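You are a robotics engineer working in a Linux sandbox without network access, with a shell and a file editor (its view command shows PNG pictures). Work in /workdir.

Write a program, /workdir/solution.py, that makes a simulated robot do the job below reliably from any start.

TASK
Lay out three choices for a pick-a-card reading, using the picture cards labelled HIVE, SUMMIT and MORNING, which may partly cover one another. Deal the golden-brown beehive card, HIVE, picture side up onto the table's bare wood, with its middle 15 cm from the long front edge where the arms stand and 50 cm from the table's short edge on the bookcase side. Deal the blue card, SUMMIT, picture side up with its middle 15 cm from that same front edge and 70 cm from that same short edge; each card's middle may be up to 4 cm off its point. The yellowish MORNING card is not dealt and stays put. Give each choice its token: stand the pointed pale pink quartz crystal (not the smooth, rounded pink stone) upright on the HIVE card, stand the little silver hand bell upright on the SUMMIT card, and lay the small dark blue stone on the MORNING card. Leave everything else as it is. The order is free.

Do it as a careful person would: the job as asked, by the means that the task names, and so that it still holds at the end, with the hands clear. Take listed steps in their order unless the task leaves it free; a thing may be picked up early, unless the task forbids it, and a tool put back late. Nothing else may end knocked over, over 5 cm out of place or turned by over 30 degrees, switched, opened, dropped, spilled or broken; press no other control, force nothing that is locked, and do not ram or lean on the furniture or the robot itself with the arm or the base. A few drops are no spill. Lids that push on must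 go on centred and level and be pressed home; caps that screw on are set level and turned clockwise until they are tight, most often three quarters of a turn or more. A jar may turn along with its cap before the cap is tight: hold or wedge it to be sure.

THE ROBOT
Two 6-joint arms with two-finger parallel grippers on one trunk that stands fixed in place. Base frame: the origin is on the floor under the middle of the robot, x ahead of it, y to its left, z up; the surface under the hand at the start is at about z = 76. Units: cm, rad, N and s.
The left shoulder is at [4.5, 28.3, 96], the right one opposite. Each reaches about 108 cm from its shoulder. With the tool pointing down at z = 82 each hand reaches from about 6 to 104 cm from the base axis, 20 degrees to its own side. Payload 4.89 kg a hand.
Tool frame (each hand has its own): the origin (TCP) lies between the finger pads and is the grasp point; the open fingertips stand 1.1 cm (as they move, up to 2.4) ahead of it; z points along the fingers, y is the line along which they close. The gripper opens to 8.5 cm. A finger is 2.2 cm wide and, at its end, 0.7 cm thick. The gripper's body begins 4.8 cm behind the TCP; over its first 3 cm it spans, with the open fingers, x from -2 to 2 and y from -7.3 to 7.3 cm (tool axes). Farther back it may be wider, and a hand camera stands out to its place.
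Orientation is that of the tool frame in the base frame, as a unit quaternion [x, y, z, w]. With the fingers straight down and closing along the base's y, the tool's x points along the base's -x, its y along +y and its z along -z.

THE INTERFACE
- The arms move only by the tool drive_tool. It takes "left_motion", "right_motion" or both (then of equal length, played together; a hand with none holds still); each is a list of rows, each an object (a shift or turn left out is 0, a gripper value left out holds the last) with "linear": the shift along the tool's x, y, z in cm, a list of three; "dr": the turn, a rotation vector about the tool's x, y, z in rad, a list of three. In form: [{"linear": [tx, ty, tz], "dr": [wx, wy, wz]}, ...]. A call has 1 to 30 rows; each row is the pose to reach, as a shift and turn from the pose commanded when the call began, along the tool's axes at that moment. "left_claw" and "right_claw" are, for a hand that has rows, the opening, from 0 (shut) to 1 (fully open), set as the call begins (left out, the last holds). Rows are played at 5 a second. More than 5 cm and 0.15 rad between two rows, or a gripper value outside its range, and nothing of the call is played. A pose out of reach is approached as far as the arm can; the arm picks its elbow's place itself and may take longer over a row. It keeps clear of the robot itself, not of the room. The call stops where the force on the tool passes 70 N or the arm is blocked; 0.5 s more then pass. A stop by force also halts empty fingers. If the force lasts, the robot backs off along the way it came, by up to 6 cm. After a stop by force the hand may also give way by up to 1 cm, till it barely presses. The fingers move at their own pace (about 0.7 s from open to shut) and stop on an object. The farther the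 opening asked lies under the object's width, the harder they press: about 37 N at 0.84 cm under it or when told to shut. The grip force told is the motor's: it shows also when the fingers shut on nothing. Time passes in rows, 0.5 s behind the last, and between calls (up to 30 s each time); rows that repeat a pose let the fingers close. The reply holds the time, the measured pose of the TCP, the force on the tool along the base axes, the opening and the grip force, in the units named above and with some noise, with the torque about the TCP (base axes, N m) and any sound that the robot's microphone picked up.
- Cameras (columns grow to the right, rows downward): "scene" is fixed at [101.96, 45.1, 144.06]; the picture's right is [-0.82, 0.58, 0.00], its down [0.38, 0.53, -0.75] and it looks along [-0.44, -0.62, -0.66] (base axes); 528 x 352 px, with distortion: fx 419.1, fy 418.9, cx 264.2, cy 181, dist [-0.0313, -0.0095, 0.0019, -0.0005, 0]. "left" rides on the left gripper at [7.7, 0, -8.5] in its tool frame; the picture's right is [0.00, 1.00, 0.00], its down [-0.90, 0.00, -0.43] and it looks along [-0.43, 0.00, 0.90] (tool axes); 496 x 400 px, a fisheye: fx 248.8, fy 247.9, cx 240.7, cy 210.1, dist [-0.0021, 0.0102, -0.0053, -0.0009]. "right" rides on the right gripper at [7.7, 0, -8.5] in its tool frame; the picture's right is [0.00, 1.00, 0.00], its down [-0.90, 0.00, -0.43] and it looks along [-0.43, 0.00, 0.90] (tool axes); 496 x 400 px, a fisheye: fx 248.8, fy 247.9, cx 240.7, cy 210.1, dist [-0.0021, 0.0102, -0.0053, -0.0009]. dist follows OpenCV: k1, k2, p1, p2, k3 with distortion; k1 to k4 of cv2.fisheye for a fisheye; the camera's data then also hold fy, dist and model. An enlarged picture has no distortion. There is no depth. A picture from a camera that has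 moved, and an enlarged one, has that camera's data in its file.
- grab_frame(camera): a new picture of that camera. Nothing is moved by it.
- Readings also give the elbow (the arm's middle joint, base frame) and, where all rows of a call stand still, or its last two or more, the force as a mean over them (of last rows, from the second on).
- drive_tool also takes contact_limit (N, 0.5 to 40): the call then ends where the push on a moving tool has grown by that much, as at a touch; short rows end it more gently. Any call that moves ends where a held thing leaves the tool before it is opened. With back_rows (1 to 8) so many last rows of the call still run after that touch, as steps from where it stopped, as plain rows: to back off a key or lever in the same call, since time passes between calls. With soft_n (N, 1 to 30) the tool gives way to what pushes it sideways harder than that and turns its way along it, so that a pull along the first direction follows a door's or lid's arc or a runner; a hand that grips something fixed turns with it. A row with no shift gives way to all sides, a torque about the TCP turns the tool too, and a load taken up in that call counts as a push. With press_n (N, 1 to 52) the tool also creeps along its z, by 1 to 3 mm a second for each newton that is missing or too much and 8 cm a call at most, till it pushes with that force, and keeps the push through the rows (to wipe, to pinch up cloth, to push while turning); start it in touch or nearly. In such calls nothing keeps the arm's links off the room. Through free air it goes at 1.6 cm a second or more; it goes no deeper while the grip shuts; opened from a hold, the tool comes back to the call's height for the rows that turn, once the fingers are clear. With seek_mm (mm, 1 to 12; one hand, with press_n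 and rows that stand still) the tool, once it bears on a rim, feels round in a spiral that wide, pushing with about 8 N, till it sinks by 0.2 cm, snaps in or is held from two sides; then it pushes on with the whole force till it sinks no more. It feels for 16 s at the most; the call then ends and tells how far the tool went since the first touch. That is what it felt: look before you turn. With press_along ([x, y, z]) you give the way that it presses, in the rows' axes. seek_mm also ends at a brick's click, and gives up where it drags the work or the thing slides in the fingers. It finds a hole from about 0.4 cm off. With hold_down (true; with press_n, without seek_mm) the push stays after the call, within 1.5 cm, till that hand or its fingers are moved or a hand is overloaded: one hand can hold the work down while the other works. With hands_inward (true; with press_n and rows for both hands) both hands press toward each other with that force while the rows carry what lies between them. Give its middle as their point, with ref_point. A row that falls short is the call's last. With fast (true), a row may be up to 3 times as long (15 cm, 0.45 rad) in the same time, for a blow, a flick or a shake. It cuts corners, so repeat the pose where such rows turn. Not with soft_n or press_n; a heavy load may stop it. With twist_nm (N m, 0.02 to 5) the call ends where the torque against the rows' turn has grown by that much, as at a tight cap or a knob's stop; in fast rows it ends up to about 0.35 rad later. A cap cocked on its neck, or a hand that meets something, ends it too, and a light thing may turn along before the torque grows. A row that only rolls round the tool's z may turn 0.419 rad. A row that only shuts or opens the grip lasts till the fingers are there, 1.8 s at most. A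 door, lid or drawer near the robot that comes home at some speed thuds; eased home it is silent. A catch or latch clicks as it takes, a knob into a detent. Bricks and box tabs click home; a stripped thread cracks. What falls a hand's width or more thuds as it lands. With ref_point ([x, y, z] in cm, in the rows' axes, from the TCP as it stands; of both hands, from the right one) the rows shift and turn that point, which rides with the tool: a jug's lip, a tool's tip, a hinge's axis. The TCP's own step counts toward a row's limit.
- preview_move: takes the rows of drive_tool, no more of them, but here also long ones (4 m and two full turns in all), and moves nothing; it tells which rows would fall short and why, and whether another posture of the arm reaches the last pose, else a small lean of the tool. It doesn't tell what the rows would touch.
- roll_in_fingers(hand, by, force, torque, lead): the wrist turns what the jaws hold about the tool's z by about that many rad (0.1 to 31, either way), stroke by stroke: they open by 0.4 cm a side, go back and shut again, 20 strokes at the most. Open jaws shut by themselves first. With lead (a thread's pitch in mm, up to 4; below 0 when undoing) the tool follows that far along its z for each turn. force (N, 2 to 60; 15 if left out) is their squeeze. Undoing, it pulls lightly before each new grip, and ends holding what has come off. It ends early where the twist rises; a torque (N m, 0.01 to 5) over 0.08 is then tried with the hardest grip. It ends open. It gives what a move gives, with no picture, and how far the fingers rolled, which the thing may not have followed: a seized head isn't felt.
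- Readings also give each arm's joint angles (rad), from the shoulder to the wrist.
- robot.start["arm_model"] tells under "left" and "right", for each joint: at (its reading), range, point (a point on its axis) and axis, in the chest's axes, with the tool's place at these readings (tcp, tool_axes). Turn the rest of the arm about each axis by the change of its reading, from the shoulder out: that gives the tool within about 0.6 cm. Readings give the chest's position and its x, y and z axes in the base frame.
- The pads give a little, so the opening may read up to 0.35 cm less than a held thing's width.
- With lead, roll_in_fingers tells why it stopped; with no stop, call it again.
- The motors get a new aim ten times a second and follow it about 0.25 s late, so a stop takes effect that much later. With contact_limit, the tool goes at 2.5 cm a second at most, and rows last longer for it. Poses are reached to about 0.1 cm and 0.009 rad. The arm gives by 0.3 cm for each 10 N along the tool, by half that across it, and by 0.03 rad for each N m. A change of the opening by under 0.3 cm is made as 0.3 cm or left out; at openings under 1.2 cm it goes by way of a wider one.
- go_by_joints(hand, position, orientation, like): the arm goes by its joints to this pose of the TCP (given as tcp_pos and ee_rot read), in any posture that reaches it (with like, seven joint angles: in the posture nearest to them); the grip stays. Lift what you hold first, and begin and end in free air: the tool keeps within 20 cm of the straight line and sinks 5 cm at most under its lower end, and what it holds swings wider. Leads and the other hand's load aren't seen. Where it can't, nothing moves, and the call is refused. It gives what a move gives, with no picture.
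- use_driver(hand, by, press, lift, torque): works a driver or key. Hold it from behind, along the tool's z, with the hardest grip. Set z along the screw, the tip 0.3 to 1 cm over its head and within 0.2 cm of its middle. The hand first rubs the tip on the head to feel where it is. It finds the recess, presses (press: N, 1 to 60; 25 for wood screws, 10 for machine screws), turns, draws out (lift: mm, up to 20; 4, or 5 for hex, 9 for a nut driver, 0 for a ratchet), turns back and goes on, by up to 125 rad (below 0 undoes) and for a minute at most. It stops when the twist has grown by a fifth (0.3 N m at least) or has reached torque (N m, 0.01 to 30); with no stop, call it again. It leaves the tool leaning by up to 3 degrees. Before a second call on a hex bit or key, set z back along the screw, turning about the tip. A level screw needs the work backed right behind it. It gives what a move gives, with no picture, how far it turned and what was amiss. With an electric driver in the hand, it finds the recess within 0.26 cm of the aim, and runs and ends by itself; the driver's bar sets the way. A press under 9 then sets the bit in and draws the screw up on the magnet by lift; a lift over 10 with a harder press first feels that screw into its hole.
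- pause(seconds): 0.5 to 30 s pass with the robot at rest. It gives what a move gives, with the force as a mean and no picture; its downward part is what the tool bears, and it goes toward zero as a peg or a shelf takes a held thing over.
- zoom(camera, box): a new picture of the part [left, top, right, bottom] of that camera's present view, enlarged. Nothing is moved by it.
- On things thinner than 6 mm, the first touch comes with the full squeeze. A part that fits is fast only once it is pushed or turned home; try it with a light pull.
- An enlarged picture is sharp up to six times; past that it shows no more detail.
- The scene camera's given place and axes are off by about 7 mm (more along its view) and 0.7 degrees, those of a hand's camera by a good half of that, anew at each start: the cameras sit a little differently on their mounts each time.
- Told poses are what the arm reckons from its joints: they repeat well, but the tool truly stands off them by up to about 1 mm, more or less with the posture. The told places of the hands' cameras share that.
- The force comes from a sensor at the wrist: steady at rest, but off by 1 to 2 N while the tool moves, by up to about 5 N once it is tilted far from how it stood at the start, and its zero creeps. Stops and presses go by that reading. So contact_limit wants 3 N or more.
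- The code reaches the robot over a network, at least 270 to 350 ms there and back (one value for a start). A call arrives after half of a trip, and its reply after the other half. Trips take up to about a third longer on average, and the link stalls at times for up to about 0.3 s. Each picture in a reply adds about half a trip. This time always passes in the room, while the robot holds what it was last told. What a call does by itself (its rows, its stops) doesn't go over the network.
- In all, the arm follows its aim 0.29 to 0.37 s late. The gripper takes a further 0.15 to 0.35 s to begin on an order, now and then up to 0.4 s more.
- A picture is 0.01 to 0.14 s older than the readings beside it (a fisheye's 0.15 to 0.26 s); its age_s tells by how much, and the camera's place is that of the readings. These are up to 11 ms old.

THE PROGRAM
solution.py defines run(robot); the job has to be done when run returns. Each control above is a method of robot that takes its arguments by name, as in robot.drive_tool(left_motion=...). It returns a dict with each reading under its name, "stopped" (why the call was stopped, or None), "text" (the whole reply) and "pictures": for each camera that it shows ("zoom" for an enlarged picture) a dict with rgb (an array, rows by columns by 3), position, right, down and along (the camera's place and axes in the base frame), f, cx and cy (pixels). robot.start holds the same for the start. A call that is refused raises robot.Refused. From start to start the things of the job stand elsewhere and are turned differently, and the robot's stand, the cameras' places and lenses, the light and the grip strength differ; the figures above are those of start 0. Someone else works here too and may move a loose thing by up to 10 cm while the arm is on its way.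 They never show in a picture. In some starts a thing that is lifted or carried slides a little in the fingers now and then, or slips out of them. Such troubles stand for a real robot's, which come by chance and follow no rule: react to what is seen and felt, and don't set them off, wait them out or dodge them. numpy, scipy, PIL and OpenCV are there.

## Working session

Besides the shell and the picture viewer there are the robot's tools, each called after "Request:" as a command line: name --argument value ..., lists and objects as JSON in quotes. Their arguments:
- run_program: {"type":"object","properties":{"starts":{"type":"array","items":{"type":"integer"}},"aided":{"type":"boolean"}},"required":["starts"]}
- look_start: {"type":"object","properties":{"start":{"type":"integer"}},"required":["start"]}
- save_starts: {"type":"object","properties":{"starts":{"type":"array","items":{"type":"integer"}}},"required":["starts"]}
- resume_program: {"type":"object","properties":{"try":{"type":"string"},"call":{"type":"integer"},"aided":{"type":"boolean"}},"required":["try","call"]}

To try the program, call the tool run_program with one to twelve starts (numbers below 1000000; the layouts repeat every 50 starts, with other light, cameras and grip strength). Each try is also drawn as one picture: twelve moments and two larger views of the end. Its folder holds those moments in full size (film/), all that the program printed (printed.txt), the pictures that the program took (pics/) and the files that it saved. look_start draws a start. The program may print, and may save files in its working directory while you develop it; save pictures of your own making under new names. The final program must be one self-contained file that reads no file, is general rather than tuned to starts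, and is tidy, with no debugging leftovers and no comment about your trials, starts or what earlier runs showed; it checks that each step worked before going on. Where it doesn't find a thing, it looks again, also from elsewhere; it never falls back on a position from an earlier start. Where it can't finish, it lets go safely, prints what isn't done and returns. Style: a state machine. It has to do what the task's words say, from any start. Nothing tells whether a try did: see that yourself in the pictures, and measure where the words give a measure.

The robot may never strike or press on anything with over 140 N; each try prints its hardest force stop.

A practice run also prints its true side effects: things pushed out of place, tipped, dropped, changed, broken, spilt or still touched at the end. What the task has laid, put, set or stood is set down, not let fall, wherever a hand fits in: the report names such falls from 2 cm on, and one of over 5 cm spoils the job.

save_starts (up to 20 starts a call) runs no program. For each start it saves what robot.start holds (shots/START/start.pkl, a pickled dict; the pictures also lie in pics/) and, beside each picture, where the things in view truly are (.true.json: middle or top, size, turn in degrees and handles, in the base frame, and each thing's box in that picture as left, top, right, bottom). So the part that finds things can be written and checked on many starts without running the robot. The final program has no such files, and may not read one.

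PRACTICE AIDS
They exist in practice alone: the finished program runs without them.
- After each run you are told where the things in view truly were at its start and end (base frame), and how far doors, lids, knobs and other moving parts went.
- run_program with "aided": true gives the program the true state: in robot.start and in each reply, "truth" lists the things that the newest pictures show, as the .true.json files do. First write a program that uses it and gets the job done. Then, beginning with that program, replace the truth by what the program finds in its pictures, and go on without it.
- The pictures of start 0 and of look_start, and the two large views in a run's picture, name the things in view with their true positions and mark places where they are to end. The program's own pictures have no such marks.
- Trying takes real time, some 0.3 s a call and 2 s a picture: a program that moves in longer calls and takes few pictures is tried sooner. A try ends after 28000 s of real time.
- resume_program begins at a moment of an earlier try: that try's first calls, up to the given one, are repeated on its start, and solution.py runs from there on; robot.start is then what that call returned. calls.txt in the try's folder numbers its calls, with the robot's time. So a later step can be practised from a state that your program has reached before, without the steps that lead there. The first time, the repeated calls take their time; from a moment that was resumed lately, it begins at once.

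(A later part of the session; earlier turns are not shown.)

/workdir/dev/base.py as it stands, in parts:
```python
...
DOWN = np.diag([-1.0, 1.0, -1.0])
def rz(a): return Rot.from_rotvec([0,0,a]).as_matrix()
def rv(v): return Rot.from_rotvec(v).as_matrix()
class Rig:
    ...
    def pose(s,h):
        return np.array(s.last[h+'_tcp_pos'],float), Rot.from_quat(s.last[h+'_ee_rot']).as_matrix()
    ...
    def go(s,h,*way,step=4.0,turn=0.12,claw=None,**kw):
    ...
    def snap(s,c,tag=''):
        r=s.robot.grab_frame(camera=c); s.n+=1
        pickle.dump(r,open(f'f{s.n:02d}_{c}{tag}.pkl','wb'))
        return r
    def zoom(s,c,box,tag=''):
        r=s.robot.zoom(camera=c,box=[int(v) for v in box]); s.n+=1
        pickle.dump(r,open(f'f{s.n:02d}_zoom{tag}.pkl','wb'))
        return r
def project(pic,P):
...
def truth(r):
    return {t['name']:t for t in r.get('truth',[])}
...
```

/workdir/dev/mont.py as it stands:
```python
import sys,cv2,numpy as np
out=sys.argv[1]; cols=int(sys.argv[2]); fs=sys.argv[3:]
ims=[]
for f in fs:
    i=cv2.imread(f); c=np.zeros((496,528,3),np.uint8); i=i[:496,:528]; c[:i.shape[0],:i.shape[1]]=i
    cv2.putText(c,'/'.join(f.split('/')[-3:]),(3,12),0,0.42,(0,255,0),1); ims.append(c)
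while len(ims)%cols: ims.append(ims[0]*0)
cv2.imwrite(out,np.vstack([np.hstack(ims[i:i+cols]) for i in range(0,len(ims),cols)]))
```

```bash
cd /workdir; R=$(ls -d runs/* | tail -1); cut -c1-150 $R/printed.txt; python3 dev/mont.py dev/out/a.png 4 $(ls $R/pics/*.png | tail -n +4)
```

```text
go left 2.8 [77.8, 9.83, 80.66] F [-0.2, -0.5, 0.7] gap 0.29 0.1 None []
go left 6.9 [77.83, 9.83, 78.77] F [0.3, -0.4, 2.1] gap 0.29 0.1 stopped in row 16 (left hand): the force on the tool changed by as much as was asked;
     hive card [84.5, 8.1, 77.5] [[76.5, 10.7, 76.0], [79.2, 1.4, 76.1], [92.6, 5.5, 78.7], [89.7, 14.7, 79.2]]
     summit card [85.8, 7.3, 77.6] [[79.8, 13.5, 77.0], [82.3, -0.5, 76.1], [91.7, 1.1, 77.9], [89.2, 15.0, 79.1]]
     morning card [87.0, 5.1, 76.1] [[79.1, 8.6, 76.0], [80.9, -1.0, 76.1], [94.8, 1.6, 76.0], [93.1, 11.1, 76.0]]
     green stone [87.7, 14.6, 76.4] (-52.0, 0)
     marbled breathe [74.4, -2.7, 76.0] [[66.7, 1.1, 76.0], [68.1, -8.5, 76.0], [82.1, -6.5, 76.0], [80.7, 3.1, 76.0]]
     marbled begin c [71.4, -4.1, 76.1] [[65.5, 2.1, 76.0], [63.4, -7.4, 76.0], [77.3, -10.4, 76.0], [79.3, -0.9, 76.1]]
go left 9.4 [75.79, 11.34, 78.72] F [0.3, -1.6, 2.6] gap 0.29 0.1 None []
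     hive card [82.4, 9.2, 77.3] [[74.5, 12.3, 76.0], [76.8, 2.8, 76.0], [90.4, 6.2, 78.5], [88.0, 15.6, 78.8]]
     summit card [84.2, 8.1, 77.4] [[78.6, 14.5, 76.7], [80.5, 0.5, 76.1], [89.9, 1.7, 77.9], [88.0, 15.7, 78.7]]
     morning card [87.0, 5.1, 76.1] [[79.1, 8.6, 76.0], [80.9, -1.0, 76.1], [94.8, 1.6, 76.0], [93.1, 11.1, 76.0]]
     green stone [87.7, 14.6, 76.4] (-52.0, 0)
     marbled breathe [74.4, -2.7, 76.0] [[66.7, 1.1, 76.0], [68.1, -8.5, 76.0], [82.1, -6.5, 76.0], [80.7, 3.1, 76.0]]
     marbled begin c [71.4, -4.1, 76.1] [[65.5, 2.1, 76.0], [63.4, -7.4, 76.0], [77.3, -10.4, 76.0], [79.3, -0.9, 76.1]]
go left 12.9 [71.78, 14.32, 78.72] F [1.1, -1.1, 3.7] gap 0.29 0.1 None []
     hive card [78.4, 12.2, 76.8] [[70.5, 15.3, 76.0], [72.7, 5.9, 76.0], [86.4, 9.2, 77.9], [84.2, 18.6, 77.6]]
     summit card [81.1, 10.6, 77.0] [[75.1, 16.7, 76.2], [77.6, 2.8, 76.3], [87.0, 4.4, 77.8], [84.6, 18.4, 77.6]]
     morning card [87.0, 5.1, 76.1] [[79.1, 8.6, 76.0], [80.9, -1.0, 76.1], [94.8, 1.6, 76.0], [93.1, 11.1, 76.0]]
     green stone [87.7, 14.6, 76.4] (-52.0, 0)
     marbled breathe [74.4, -2.7, 76.0] [[66.7, 1.1, 76.0], [68.1, -8.5, 76.0], [82.1, -6.5, 76.0], [80.7, 3.1, 76.0]]
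     marbled begin c [71.4, -4.1, 76.1] [[65.5, 2.1, 76.0], [63.4, -7.4, 76.0], [77.3, -10.4, 76.0], [79.3, -0.9, 76.1]]
go left 18.4 [63.83, 20.39, 78.73] F [0.8, -1.2, 2.8] gap 0.29 0.0 None []
     hive card [70.5, 18.2, 76.2] [[62.5, 21.4, 76.0], [64.6, 11.9, 76.0], [78.5, 15.0, 76.5], [76.4, 24.5, 76.2]]
     summit card [81.8, 11.1, 77.3] [[73.6, 13.2, 76.3], [82.7, 2.6, 78.4], [90.1, 8.9, 78.2], [81.0, 19.5, 76.0]]
     morning card [87.0, 5.1, 76.1] [[79.1, 8.6, 76.0], [80.9, -1.0, 76.1], [94.8, 1.6, 76.0], [93.1, 11.1, 76.0]]
     green stone [87.7, 14.6, 76.4] (-52.0, 0)
     marbled breathe [74.4, -2.7, 76.0] [[66.7, 1.1, 76.0], [68.1, -8.5, 76.0], [82.1, -6.5, 76.0], [80.7, 3.1, 76.0]]
     marbled begin c [71.4, -4.1, 76.1] [[65.5, 2.1, 76.0], [63.4, -7.4, 76.0], [77.3, -10.4, 76.0], [79.3, -0.9, 76.1]]
go left 21.6 [75.95, 12.09, 94.95] F [-0.2, -0.2, 0.1] gap 0.29 0.1 None []
     hive card [70.5, 18.2, 76.2] [[62.5, 21.4, 76.0], [64.6, 11.9, 76.0], [78.5, 15.0, 76.5], [76.4, 24.5, 76.1]]
     summit card [81.9, 11.1, 77.3] [[73.6, 13.2, 76.3], [82.8, 2.6, 78.4], [90.1, 8.9, 78.1], [80.9, 19.5, 76.0]]
     morning card [87.0, 5.1, 76.1] [[79.1, 8.6, 76.0], [80.9, -1.0, 76.1], [94.8, 1.6, 76.0], [93.1, 11.1, 76.0]]
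     green stone [87.7, 14.6, 76.4] (-52.0, 0)
     marbled breathe [74.4, -2.7, 76.0] [[66.7, 1.1, 76.0], [68.1, -8.5, 76.0], [82.1, -6.5, 76.0], [80.7, 3.1, 76.0]]
     marbled begin c [71.4, -4.1, 76.1] [[65.5, 2.1, 76.0], [63.4, -7.4, 76.0], [77.3, -10.4, 76.0], [79.3, -0.9, 76.1]]
go left 24.1 [70.6, 18.18, 80.04] F [0.1, -0.6, 0.2] gap 4.27 0.0 None []
go left 27.8 [70.64, 18.2, 78.32] F [0.0, -0.8, 0.7] gap 4.27 0.0 stopped in row 14 (left hand): the force on the tool changed by as much as was asked
go left 33.7 [51.0, 20.01, 78.34] F [1.3, -0.9, 2.2] gap 4.27 0.6 None []
go left 36.7 [75.96, 11.94, 94.75] F [0.1, -0.7, -0.1] gap 4.27 0.0 None []
     hive card [50.9, 20.0, 76.1] [[42.9, 23.3, 76.0], [45.0, 13.8, 76.0], [58.8, 16.8, 76.0], [56.8, 26.3, 76.0]]
     summit card [80.9, 12.2, 77.0] [[72.4, 12.0, 77.0], [84.2, 4.3, 77.0], [89.5, 12.4, 77.0], [77.7, 20.2, 77.0]]
     morning card [87.0, 5.1, 76.1] [[79.1, 8.6, 76.0], [80.9, -1.0, 76.1], [94.8, 1.6, 76.0], [93.1, 11.1, 76.0]]
     green stone [87.7, 14.6, 76.4] (-52.0, 0)
     marbled breathe [74.4, -2.7, 76.0] [[66.7, 1.1, 76.0], [68.1, -8.5, 76.0], [82.1, -6.5, 76.0], [80.7, 3.1, 76.0]]
     marbled begin c [71.4, -4.1, 76.1] [[65.5, 2.1, 76.0], [63.4, -7.4, 76.0], [77.3, -10.4, 76.0], [79.3, -0.9, 76.1]]
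go left 40.1 [74.01, 12.08, 80.66] F [-0.4, -0.8, 1.0] gap 0.36 0.0 None []
go left 44.0 [74.0, 12.09, 78.7] F [0.5, -0.1, 1.1] gap 0.36 0.1 stopped in row 15 (left hand): the force on the tool changed by as much as was asked;
     hive card [50.9, 20.0, 76.1] [[42.9, 23.3, 76.0], [45.0, 13.8, 76.0], [58.8, 16.8, 76.0], [56.8, 26.3, 76.0]]
     summit card [80.9, 12.2, 77.1] [[72.4, 12.0, 76.0], [84.2, 4.3, 77.4], [89.4, 12.4, 78.6], [77.7, 20.2, 76.5]]
     morning card [87.0, 5.1, 76.1] [[79.1, 8.6, 76.0], [80.9, -1.0, 76.1], [94.8, 1.6, 76.0], [93.1, 11.1, 76.0]]
     green stone [87.7, 14.6, 76.4] (-52.0, 0)
     marbled breathe [74.4, -2.7, 76.0] [[66.7, 1.1, 76.0], [68.1, -8.5, 76.0], [82.1, -6.5, 76.0], [80.7, 3.1, 76.0]]
     marbled begin c [71.4, -4.1, 76.1] [[65.5, 2.1, 76.0], [63.4, -7.4, 76.0], [77.3, -10.4, 76.0], [79.3, -0.9, 76.1]]
go left 46.6 [71.96, 13.51, 78.71] F [1.2, -0.8, 2.5] gap 0.36 0.0 None []
     hive card [50.9, 20.0, 76.1] [[42.9, 23.3, 76.0], [45.0, 13.8, 76.0], [58.8, 16.8, 76.0], [56.8, 26.3, 76.0]]
     summit card [78.9, 13.6, 76.8] [[70.4, 13.5, 76.0], [82.1, 5.6, 77.3], [87.4, 13.7, 77.9], [75.7, 21.6, 76.2]]
     morning card [87.0, 5.1, 76.1] [[79.1, 8.6, 76.0], [80.9, -1.0, 76.1], [94.8, 1.6, 76.0], [93.1, 11.1, 76.0]]
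     green stone [87.7, 14.6, 76.4] (-52.0, 0)
     marbled breathe [74.4, -2.7, 76.0] [[66.7, 1.1, 76.0], [68.1, -8.5, 76.0], [82.1, -6.5, 76.0], [80.7, 3.1, 76.0]]
     marbled begin c [71.4, -4.1, 76.1] [[65.5, 2.1, 76.0], [63.4, -7.4, 76.0], [77.3, -10.4, 76.0], [79.3, -0.9, 76.1]]
go left 50.4 [67.98, 16.51, 78.7] F [0.4, -1.3, 4.2] gap 0.36 0.1 None []
     hive card [50.9, 20.0, 76.1] [[42.9, 23.3, 76.0], [45.0, 13.8, 76.0], [58.8, 16.8, 76.0], [56.8, 26.3, 76.0]]
     summit card [74.9, 16.6, 76.4] [[66.4, 16.5, 76.0], [78.2, 8.6, 76.8], [83.5, 16.7, 77.0], [71.7, 24.6, 76.0]]
     morning card [87.0, 5.1, 76.1] [[79.1, 8.6, 76.0], [80.9, -1.0, 76.1], [94.8, 1.6, 76.0], [93.1, 11.1, 76.0]]
     green stone [87.7, 14.6, 76.4] (-52.0, 0)
     marbled breathe [74.4, -2.7, 76.0] [[66.7, 1.1, 76.0], [68.1, -8.5, 76.0], [82.1, -6.5, 76.0], [80.7, 3.1, 76.0]]
     marbled begin c [71.4, -4.1, 76.1] [[65.5, 2.1, 76.0], [63.4, -7.4, 76.0], [77.3, -10.4, 76.0], [79.3, -0.9, 76.1]]
go left 56.0 [59.91, 22.45, 78.68] F [1.2, -1.2, 2.8] gap 0.36 0.0 None []
     hive card [50.9, 20.0, 76.1] [[42.9, 23.3, 76.0], [45.0, 13.8, 76.0], [58.8, 16.8, 76.0], [56.8, 26.3, 76.0]]
     summit card [66.9, 22.1, 76.0] [[58.3, 22.5, 76.0], [69.7, 14.0, 76.0], [75.5, 21.7, 76.0], [64.1, 30.2, 76.0]]
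     morning card [87.0, 5.1, 76.1] [[79.1, 8.6, 76.0], [80.9, -1.0, 76.1], [94.8, 1.6, 76.0], [93.1, 11.1, 76.0]]
     green stone [87.7, 14.6, 76.4] (-52.0, 0)
     marbled breathe [74.4, -2.7, 76.0] [[66.7, 1.1, 76.0], [68.1, -8.5, 76.0], [82.1, -6.5, 76.0], [80.7, 3.1, 76.0]]
     marbled begin c [71.4, -4.1, 76.1] [[65.5, 2.1, 76.0], [63.4, -7.4, 76.0], [77.3, -10.4, 76.0], [79.3, -0.9, 76.1]]
go left 59.1 [75.94, 12.14, 95.07] F [0.4, -1.0, -0.2] gap 0.36 0.0 None []
     hive card [50.9, 20.0, 76.1] [[42.9, 23.3, 76.0], [45.0, 13.8, 76.0], [58.8, 16.8, 76.0], [56.8, 26.3, 76.0]]
     summit card [66.9, 22.1, 76.0] [[58.3, 22.5, 76.0], [69.6, 14.0, 76.0], [75.4, 21.7, 76.0], [64.1, 30.3, 76.0]]
     morning card [87.0, 5.1, 76.1] [[79.1, 8.6, 76.0], [80.9, -1.0, 76.1], [94.8, 1.6, 76.0], [93.1, 11.1, 76.0]]
     green stone [87.7, 14.6, 76.4] (-52.0, 0)
     marbled breathe [74.4, -2.7, 76.0] [[66.7, 1.1, 76.0], [68.1, -8.5, 76.0], [82.1, -6.5, 76.0], [80.7, 3.1, 76.0]]
     marbled begin c [71.4, -4.1, 76.1] [[65.5, 2.1, 76.0], [63.4, -7.4, 76.0], [77.3, -10.4, 76.0], [79.3, -0.9, 76.1]]
```

View /workdir/dev/out/a.png

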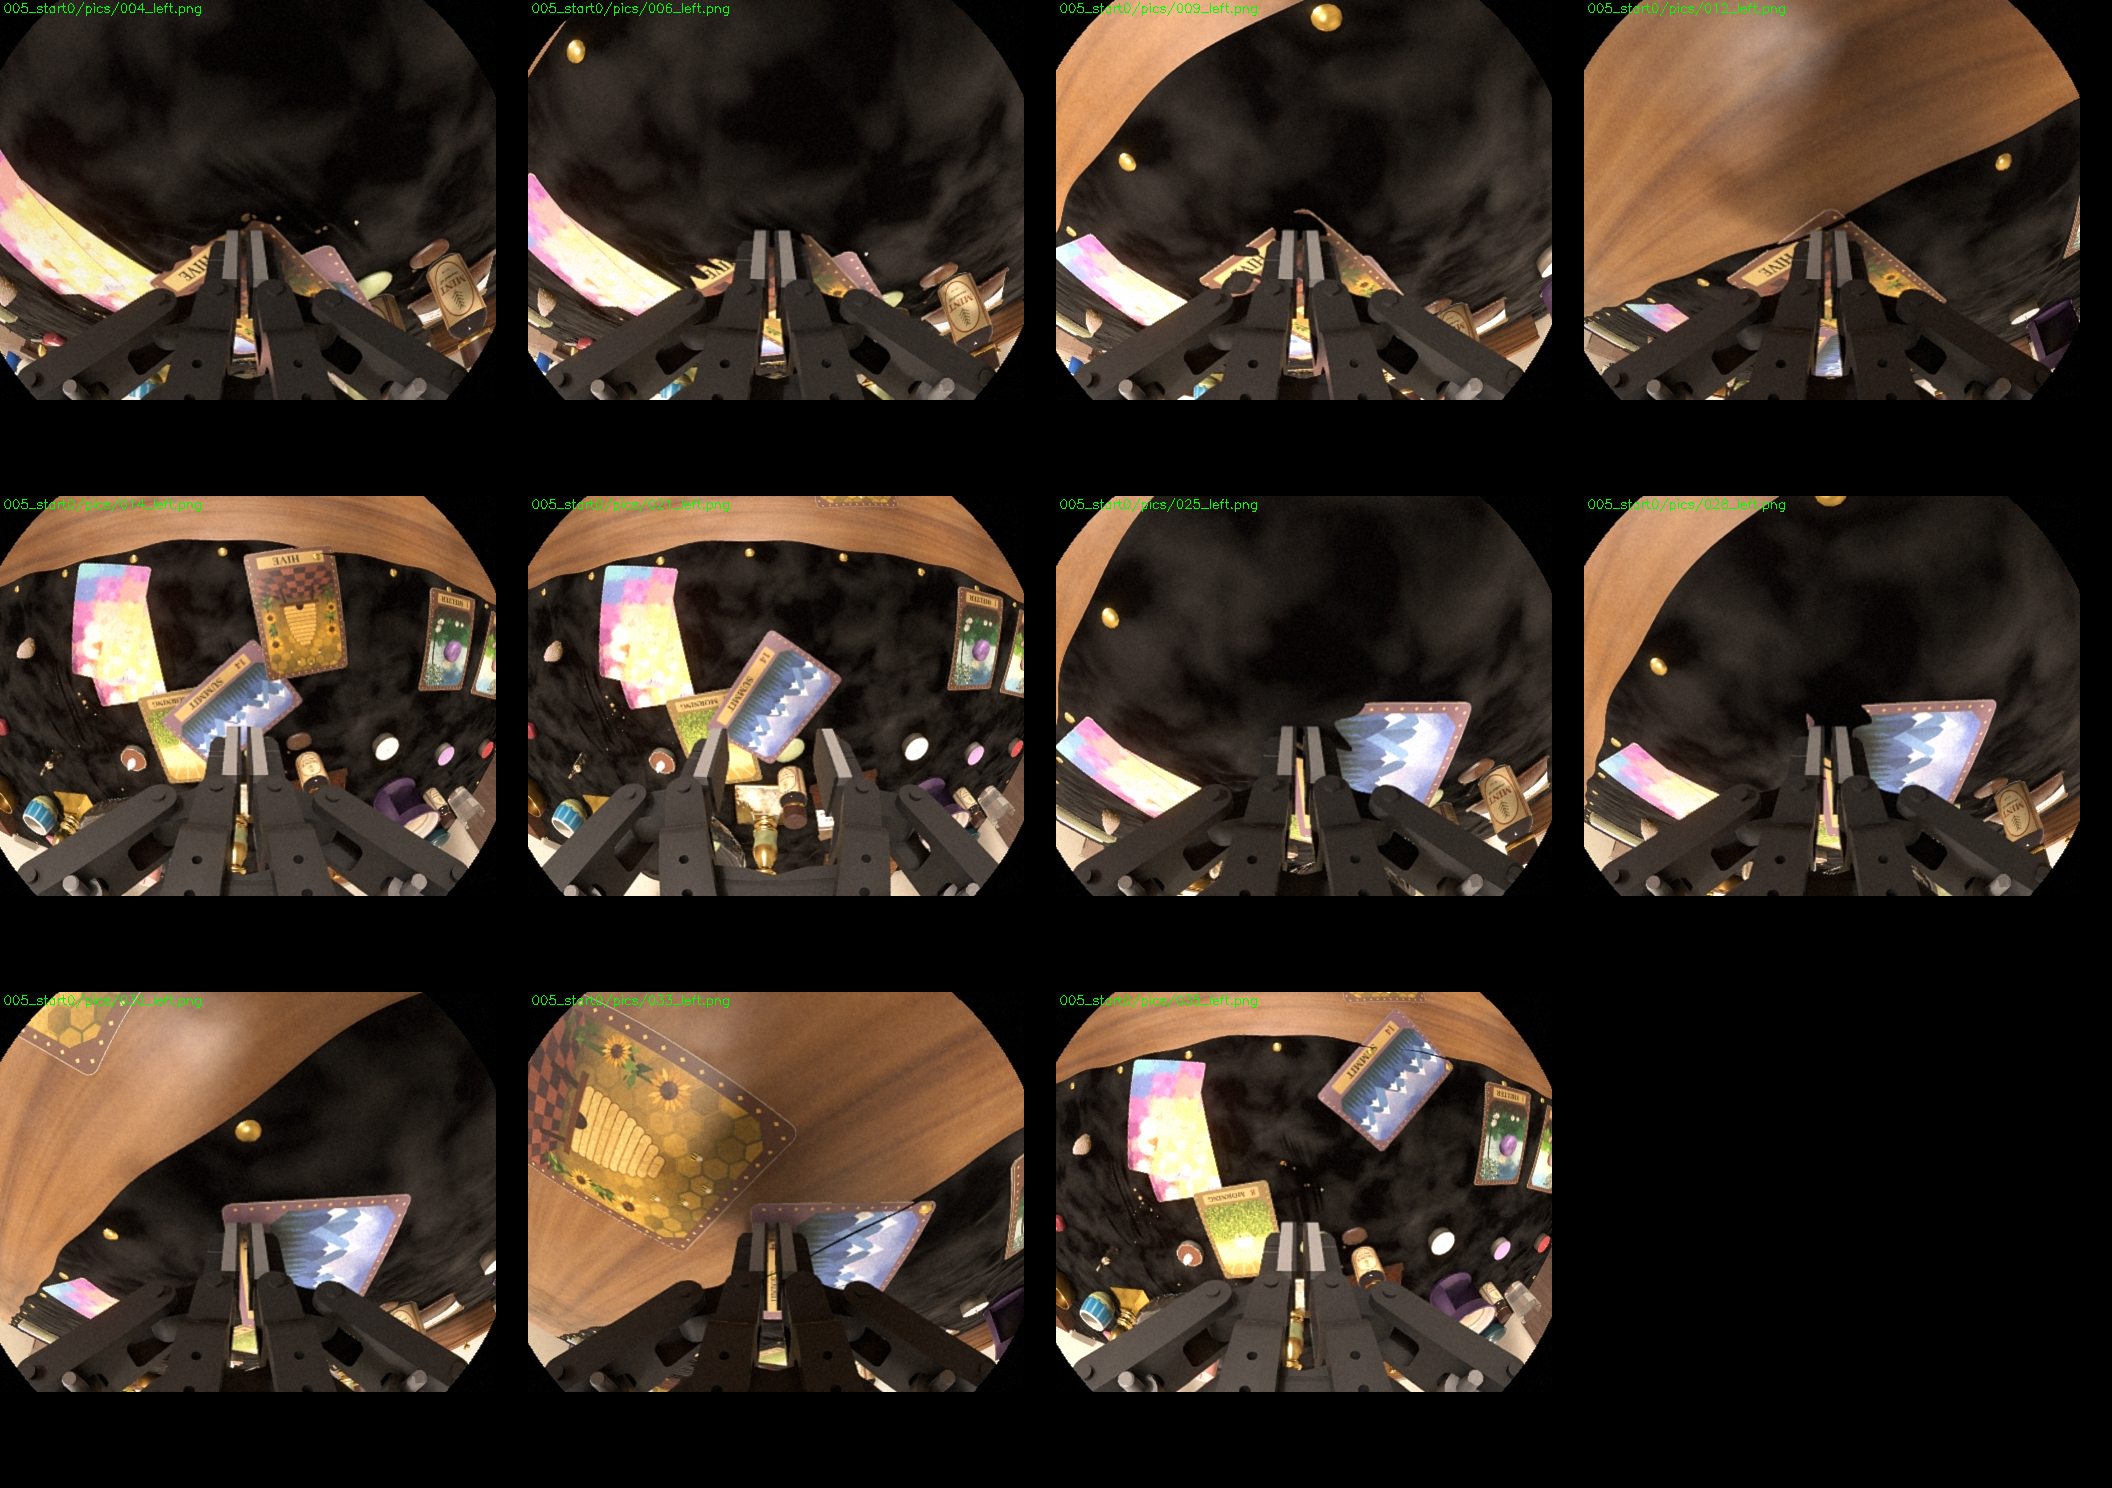

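```bash
cd /workdir; cat > dev/e4.py <<'E'
def run(robot):
    g=Rig(robot)
    def zoomat(c,P,half):
        r=g.snap(c); u,v=project(r['pictures'][c],P)
        z=g.zoom(c,[u-half,v-half,u+half,v+half]); 
        for t in z['truth']: print({k:v for k,v in t.items() if 'corners' not in k})
    g.go('left',([80,11,88],DOWN),claw=1)
    zoomat('left',[83,11,76],80)
    g.go('left',([72,12,82],rv([0,-0.4,0])@DOWN))
    zoomat('left',[83,11,76],70)
    g.go('left',([80,8,96],DOWN))
    zoomat('left',[86,6,76],90)
E
cat dev/base.py dev/e4.py > solution.py
```

```text
(no output)
```

Request:
resume_program --try "005_start0" --call 27 --aided true

```text
start 0: the program ran to its end; ended at 69 s after 9 calls; force stops 0; side effects: none; picture: runs/006_start0/film.png
truly, at the start (base frame, cm): hive card middle [84.6, 8.1, 76.8], its own corners [[76.4, 10.7, 77.1], [79.2, 1.5, 76.3], [92.8, 5.5, 76.4], [90.0, 14.8, 77.1]], 100% lying open; bare table edge top [48.5, 0.0, 76.0], turned -90.0 degrees; summit card middle [85.9, 7.3, 76.6], its own corners [[79.9, 13.5, 77.2], [82.3, -0.5, 76.1], [91.9, 1.2, 76.1], [89.4, 15.1, 77.1]], 100% lying open; quartz crystal middle [73.0, -17.7, 77.5], turned -16.0 degrees; hand bell middle [91.4, -18.6, 78.8], turned -11.0 degrees; blue stone middle [45.4, -17.2, 76.8], turned -6.0 degrees; morning card middle [87.0, 5.1, 76.1], its own corners [[79.1, 8.6, 76.0], [80.9, -1.0, 76.1], [94.8, 1.6, 76.0], [93.1, 11.1, 76.0]], 100% lying open; bottle cap middle [90.1, 21.4, 83.5], turned -70.0 degrees; purple stone middle [72.5, 41.0, 77.0], turned 145.0 degrees; trust card middle [72.0, -42.6, 76.9], its own corners [[64.8, -37.9, 76.8], [65.0, -47.6, 76.8], [79.2, -47.3, 76.9], [79.0, -37.6, 76.9]], 100%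 lying open; moss card middle [72.0, -42.5, 76.8], its own corners [[64.8, -37.8, 76.8], [65.0, -47.5, 76.8], [79.2, -47.2, 76.8], [79.0, -37.5, 76.8]], 100% lying open; rain card middle [71.5, 40.9, 76.1], its own corners [[64.1, 45.3, 76.1], [64.7, 35.6, 76.1], [78.9, 36.6, 76.1], [78.2, 46.3, 76.1]], 100% lying open; shelter card middle [71.4, 41.1, 76.2], its own corners [[64.0, 45.5, 76.1], [64.6, 35.8, 76.1], [78.8, 36.7, 76.1], [78.2, 46.4, 76.1]], 100% lying open; ember card middle [71.9, -42.5, 76.5], its own corners [[64.7, -37.8, 76.4], [64.9, -47.5, 76.4], [79.1, -47.2, 76.5], [78.9, -37.5, 76.4]], 100% lying open; frost card middle [72.0, -42.5, 76.3], its own corners [[64.8, -37.7, 76.2], [65.0, -47.4, 76.2], [79.2, -47.2, 76.2], [79.0, -37.5, 76.2]], 100% lying open; bottle cap middle [92.2, 15.0, 83.5], turned -56.0 degrees
truly, at the end (base frame, cm): hive card middle [50.9, 20.0, 76.1], its own corners [[42.9, 23.3, 76.0], [45.0, 13.8, 76.0], [58.8, 16.8, 76.0], [56.8, 26.3, 76.0]], 100% lying open; bare table edge top [48.5, 0.0, 76.0], turned -90.0 degrees; summit card middle [66.9, 22.1, 76.0], its own corners [[58.3, 22.5, 76.0], [69.6, 14.0, 76.0], [75.4, 21.7, 76.0], [64.1, 30.3, 76.0]], 100% lying open; quartz crystal middle [73.0, -17.7, 77.5], turned -16.0 degrees; hand bell middle [91.4, -18.6, 78.8], turned -11.0 degrees; blue stone middle [45.4, -17.2, 76.8], turned -6.0 degrees; morning card middle [87.0, 5.1, 76.1], its own corners [[79.1, 8.6, 76.0], [80.9, -1.0, 76.1], [94.8, 1.6, 76.0], [93.1, 11.1, 76.0]], 100% lying open; bottle cap middle [92.2, 15.0, 83.5], turned -56.0 degrees; white taper candle middle [98.7, 11.6, 93.8], turned -90.0 degrees; bottle cap middle [90.1, 21.4, 83.5], turned -70.0 degrees; rosemary oil bottle middle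 [92.2, 15.0, 80.0], turned -56.0 degrees; green stone middle [87.7, 14.6, 76.4], turned -52.0 degrees; marbled breathe card middle [74.4, -2.7, 76.0], its own corners [[66.7, 1.1, 76.0], [68.1, -8.5, 76.0], [82.1, -6.5, 76.0], [80.7, 3.1, 76.0]], 100% lying open; mint oil bottle middle [90.1, 21.4, 80.0], turned -70.0 degrees; jasper chip middle [86.7, 19.7, 76.3], turned -70.0 degrees; orange tealight middle [89.9, -2.9, 76.6], turned -90.0 degrees
15.0, 83.5], 'size': [2.7, 2.7, 2.2], 'yaw': -56.0, 'tilt': 0, 'foot_top_z': [82.4, 84.6]}
{'name': 'mint oil bottle', 'centre': [90.1, 21.4, 80.0], 'size': [3.4, 3.4, 8.0], 'yaw': -70.0, 'tilt': 0, 'foot_top_z': [76.0, 84.0]}
{'name': 'rosemary oil bottle', 'centre': [92.2, 15.0, 80.0], 'size': [3.4, 3.4, 8.0], 'yaw': -56.0, 'tilt': 0, 'foot_top_z': [76.0, 84.0]}
{'name': 'orange tealight', 'centre': [89.9, -2.9, 76.6], 'size': [3.9, 3.9, 1.2], 'yaw': -90.0, 'tilt': 0, 'foot_top_z': [76.0, 77.2]}
go left 67.8 [80.04, 7.94, 96.02] F [-0.2, -1.1, -0.2] gap 8.47 0.1 None []
{'name': 'hive card', 'centre': [50.9, 20.0, 76.1], 'top_z': 76.1, 'lies_open': 1.0}
{'name': 'bare table edge', 'top': [48.5, 0.0, 76.0], 'size': [132.0, 25.0], 'yaw': -90.0}
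{'name': 'summit card', 'centre': [66.9, 22.1, 76.0], 'top_z': 76.1, 'lies_open': 1.0}
{'name': 'quartz crystal', 'centre': [73.0, -17.7, 77.5], 'size': [2.8, 2.0, 3.0], 'yaw': -16.0, 'tilt': 0, 'foot_top_z': [76.0, 79.0]}
{'name': 'hand bell', 'centre': [91.4, -18.6, 78.8], 'size': [2.4, 2.3, 5.5], 'yaw': -11.0, 'tilt': 0, 'foot_top_z': [76.0, 81.5]}
{'name': 'blue stone', 'centre': [45.4, -17.2, 76.8], 'size': [3.2, 2.6, 1.7], 'yaw': -6.0, 'tilt': 0, 'foot_top_z': [76.0, 77.7]}
{'name': 'morning card', 'centre': [87.0, 5.1, 76.1], 'top_z': 76.1, 'lies_open': 1.0}
{'name': 'bottle cap', 'centre': [92.2, 15.0, 83.5], 'size': [2.7, 2.7, 2.2], 'yaw': -56.0, 'tilt': 0, 'foot_top_z': [82.4, 84.6]}
{'name': 'white taper candle', 'centre': [98.7, 11.6, 93.8], 'size': [2.1, 2.0, 8.5], 'yaw': -90.0, 'tilt': 0, 'foot_top_z': [89.6, 98.1]}
{'name': 'bottle cap', 'centre': [90.1, 21.4, 83.5], 'size': [2.7, 2.7, 2.2], 'yaw': -70.0, 'tilt': 0, 'foot_top_z': [82.4, 84.6]}
{'name': 'rosemary oil bottle', 'centre': [92.2, 15.0, 80.0], 'size': [3.4, 3.4, 8.0], 'yaw': -56.0, 'tilt': 0, 'foot_top_z': [76.0, 84.0]}
{'name': 'green stone', 'centre': [87.7, 14.6, 76.4], 'size': [4.4, 2.9, 0.9], 'yaw': -52.0, 'tilt': 0, 'foot_top_z': [76.0, 76.9]}
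{'name': 'marbled breathe card', 'centre': [74.4, -2.7, 76.0], 'top_z': 76.1, 'lies_open': 1.0}
{'name': 'mint oil bottle', 'centre': [90.1, 21.4, 80.0], 'size': [3.4, 3.4, 8.0], 'yaw': -70.0, 'tilt': 0, 'foot_top_z': [76.0, 84.0]}
{'name': 'jasper chip', 'centre': [86.7, 19.7, 76.3], 'size': [3.3, 2.4, 0.5], 'yaw': -70.0, 'tilt': 0, 'foot_top_z': [76.0, 76.5]}
{'name': 'orange tealight', 'centre': [89.9, -2.9, 76.6], 'size': [3.9, 3.9, 1.2], 'yaw': -90.0, 'tilt': 0, 'foot_top_z': [76.0, 77.2]}
```

```bash
cd /workdir; R=$(ls -d runs/* | tail -1); python3 dev/mont.py dev/out/a.png 3 $(ls $R/pics/*zoom.png)
```

```text
(no output)
```

View /workdir/dev/out/a.png

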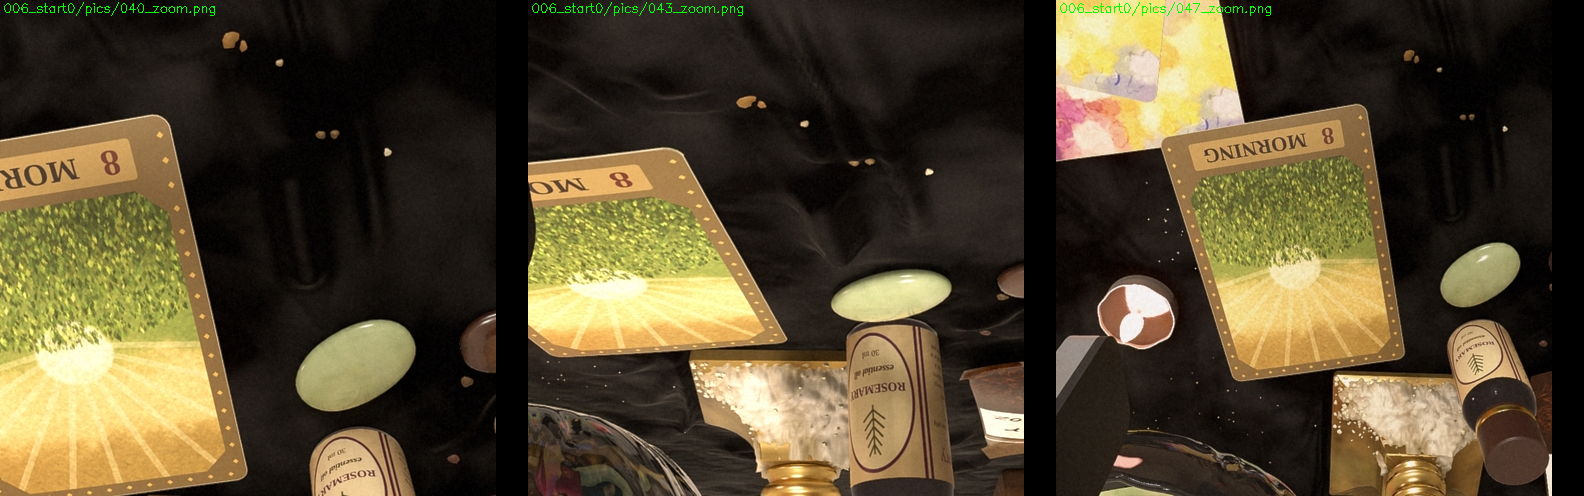

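```bash
cd /workdir
cat > dev/e5.py <<'E'
def ori(yaw,lean=0): return rz(yaw)@rv([0,-lean,0])@DOWN
def reach(p,R,base=(6,-42),side=1):
    W=p-24.2*R[:,2]-[base[0],base[1],96]
    a=np.arctan2(W[1],W[0])-side*np.arcsin(13.4/np.hypot(*W[:2]))
    lat=np.array([-np.sin(a),np.cos(a),0]); ax=np.cross(R[:,2],lat); ax/=np.linalg.norm(ax)
    return np.linalg.norm(W-side*13.4*lat-10*ax)
def run(robot):
    g=Rig(robot); K={}
    def note(r): K.update(truth(r)); return r
    note(robot.start)
    def go(h,*w,**k): return g.go(h,*w,w[-1],w[-1],**k)
    o=np.array(K['bare table edge']['top'])-[48.5,0,76]
    go('right',([50,-40,108],DOWN))
    for p,y in (([76,14,102],0),([70,28,102],-1),([70,16,102],1),([52,48,108],0)):
        go('left',(p,ori(y))); note(g.snap('left','_survey'))
    for p,y in (([54,-25,108],0),([70,-30,102],1),([70,-12,102],-1),([78,-22,104],0)):
        go('right',(p,ori(y))); note(g.snap('right','_survey'))
    def zoomat(c,tag):
        pic=dict(robot.start['pictures']['right']); p0=np.array(robot.start['right_tcp_pos']); R0=Rot.from_quat(robot.start['right_ee_rot']).as_matrix()
        p,R=g.pose('right'); M=R@R0.T
        pic['position']=p+M@(pic['position']-p0)
        for k in('right','down','along'): pic[k]=M@pic[k]
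        u,v=project(pic,c); return note(g.zoom('right',[u-70,v-70,u+70,v+70],tag))
    def views(n):
        c=np.array(K[n]['centre']); az=np.arctan2(c[1]+42,c[0]-6)*0.5
        for d in (-0.65,0.65):
            R=ori(az+d,0.34); cam=c-24*R@np.array([-0.43,0,0.903])
            go('right',(cam-R@[7.7,0,-8.5],R),claw=1); zoomat(c,'_'+n.split()[1])
        print('##',n,K[n]['centre'],K[n]['yaw'],K[n]['tilt'])
    for n,goal,hc in (('blue stone',[85.5,4],0.85),('quartz crystal',[50.5,20],1.1),('hand bell',[50.5,0],2.2)):
        goal=np.array([*goal,76+hc])+o
        print('## first',n,K[n]['centre'])
        views(n)
        for attempt in range(3):
            c=np.array(K[n]['centre']); c[2]=76+hc
            y0=0.1; y1=np.arctan2(goal[1]+42,goal[0]-6)-0.15
            for lean in np.arange(0,0.7,0.05):
                if reach(c,ori(y0,lean))<80 and reach(goal,ori(y1,lean))<80: break
            R=ori(y0,lean); R1=ori(y1,lean)
            px=0.4*np.sin(lean)/np.sin(0.4)
            back=min(0.8,(hc-0.25-(1.1-px)*np.sin(lean))/np.cos(lean))
            off=np.array([px,0,2.4-back])
            p=c-R@off
            go('right',(p+[0,0,8],R),claw=0.55); zoomat(c,'_hover')
            if np.linalg.norm(np.array(K[n]['centre'])[:2]-c[:2])>0.2: print('## MOVED at hover',K[n]); continue
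            go('right',(p,R),step=1); zoomat(c,'_down')
            if np.linalg.norm(np.array(K[n]['centre'])[:2]-c[:2])>0.2: print('## MOVED at down',K[n]); go('right',(p+[0,0,8],R)); continue
            break
        g.go('right',*[(p,R)]*5,claw=0)
        go('right',(p+[0,0,3.5],R),step=0.7); note(g.snap('right','_held')); print('## lifted',lean,K[n]['centre'],K[n]['yaw'],K[n]['tilt'],g.last['right_finger_gap'],g.last['right_finger_force'])
        q=goal-R1@off
        up=7 if n!='hand bell' else 3.5
        r=go('right',(p+[0,0,up],R),(q+[0,0,up],R1),(q+[0,0,1.5],R1),step=2,turn=0.08)
        if r['stopped']: print(r['text'])
        note(g.snap('right','_held')); print('## carried',K[n]['centre'],K[n]['yaw'],K[n]['tilt'],g.last['right_finger_gap'])
        if not r['stopped']:
            g.go('right',(q+[0,0,-0.5],R1),step=0.12,contact_limit=3)
            print('## touch',g.pose('right')[0][2]-q[2])
        q,R1=g.pose('right')
        g.go('right',*[(q,R1)]*4,claw=0.55)
        go('right',(q+[0,0,9],R1),step=1.5)
        views(n)
E
cat dev/base.py dev/e5.py > solution.py
```

```text
(no output)
```

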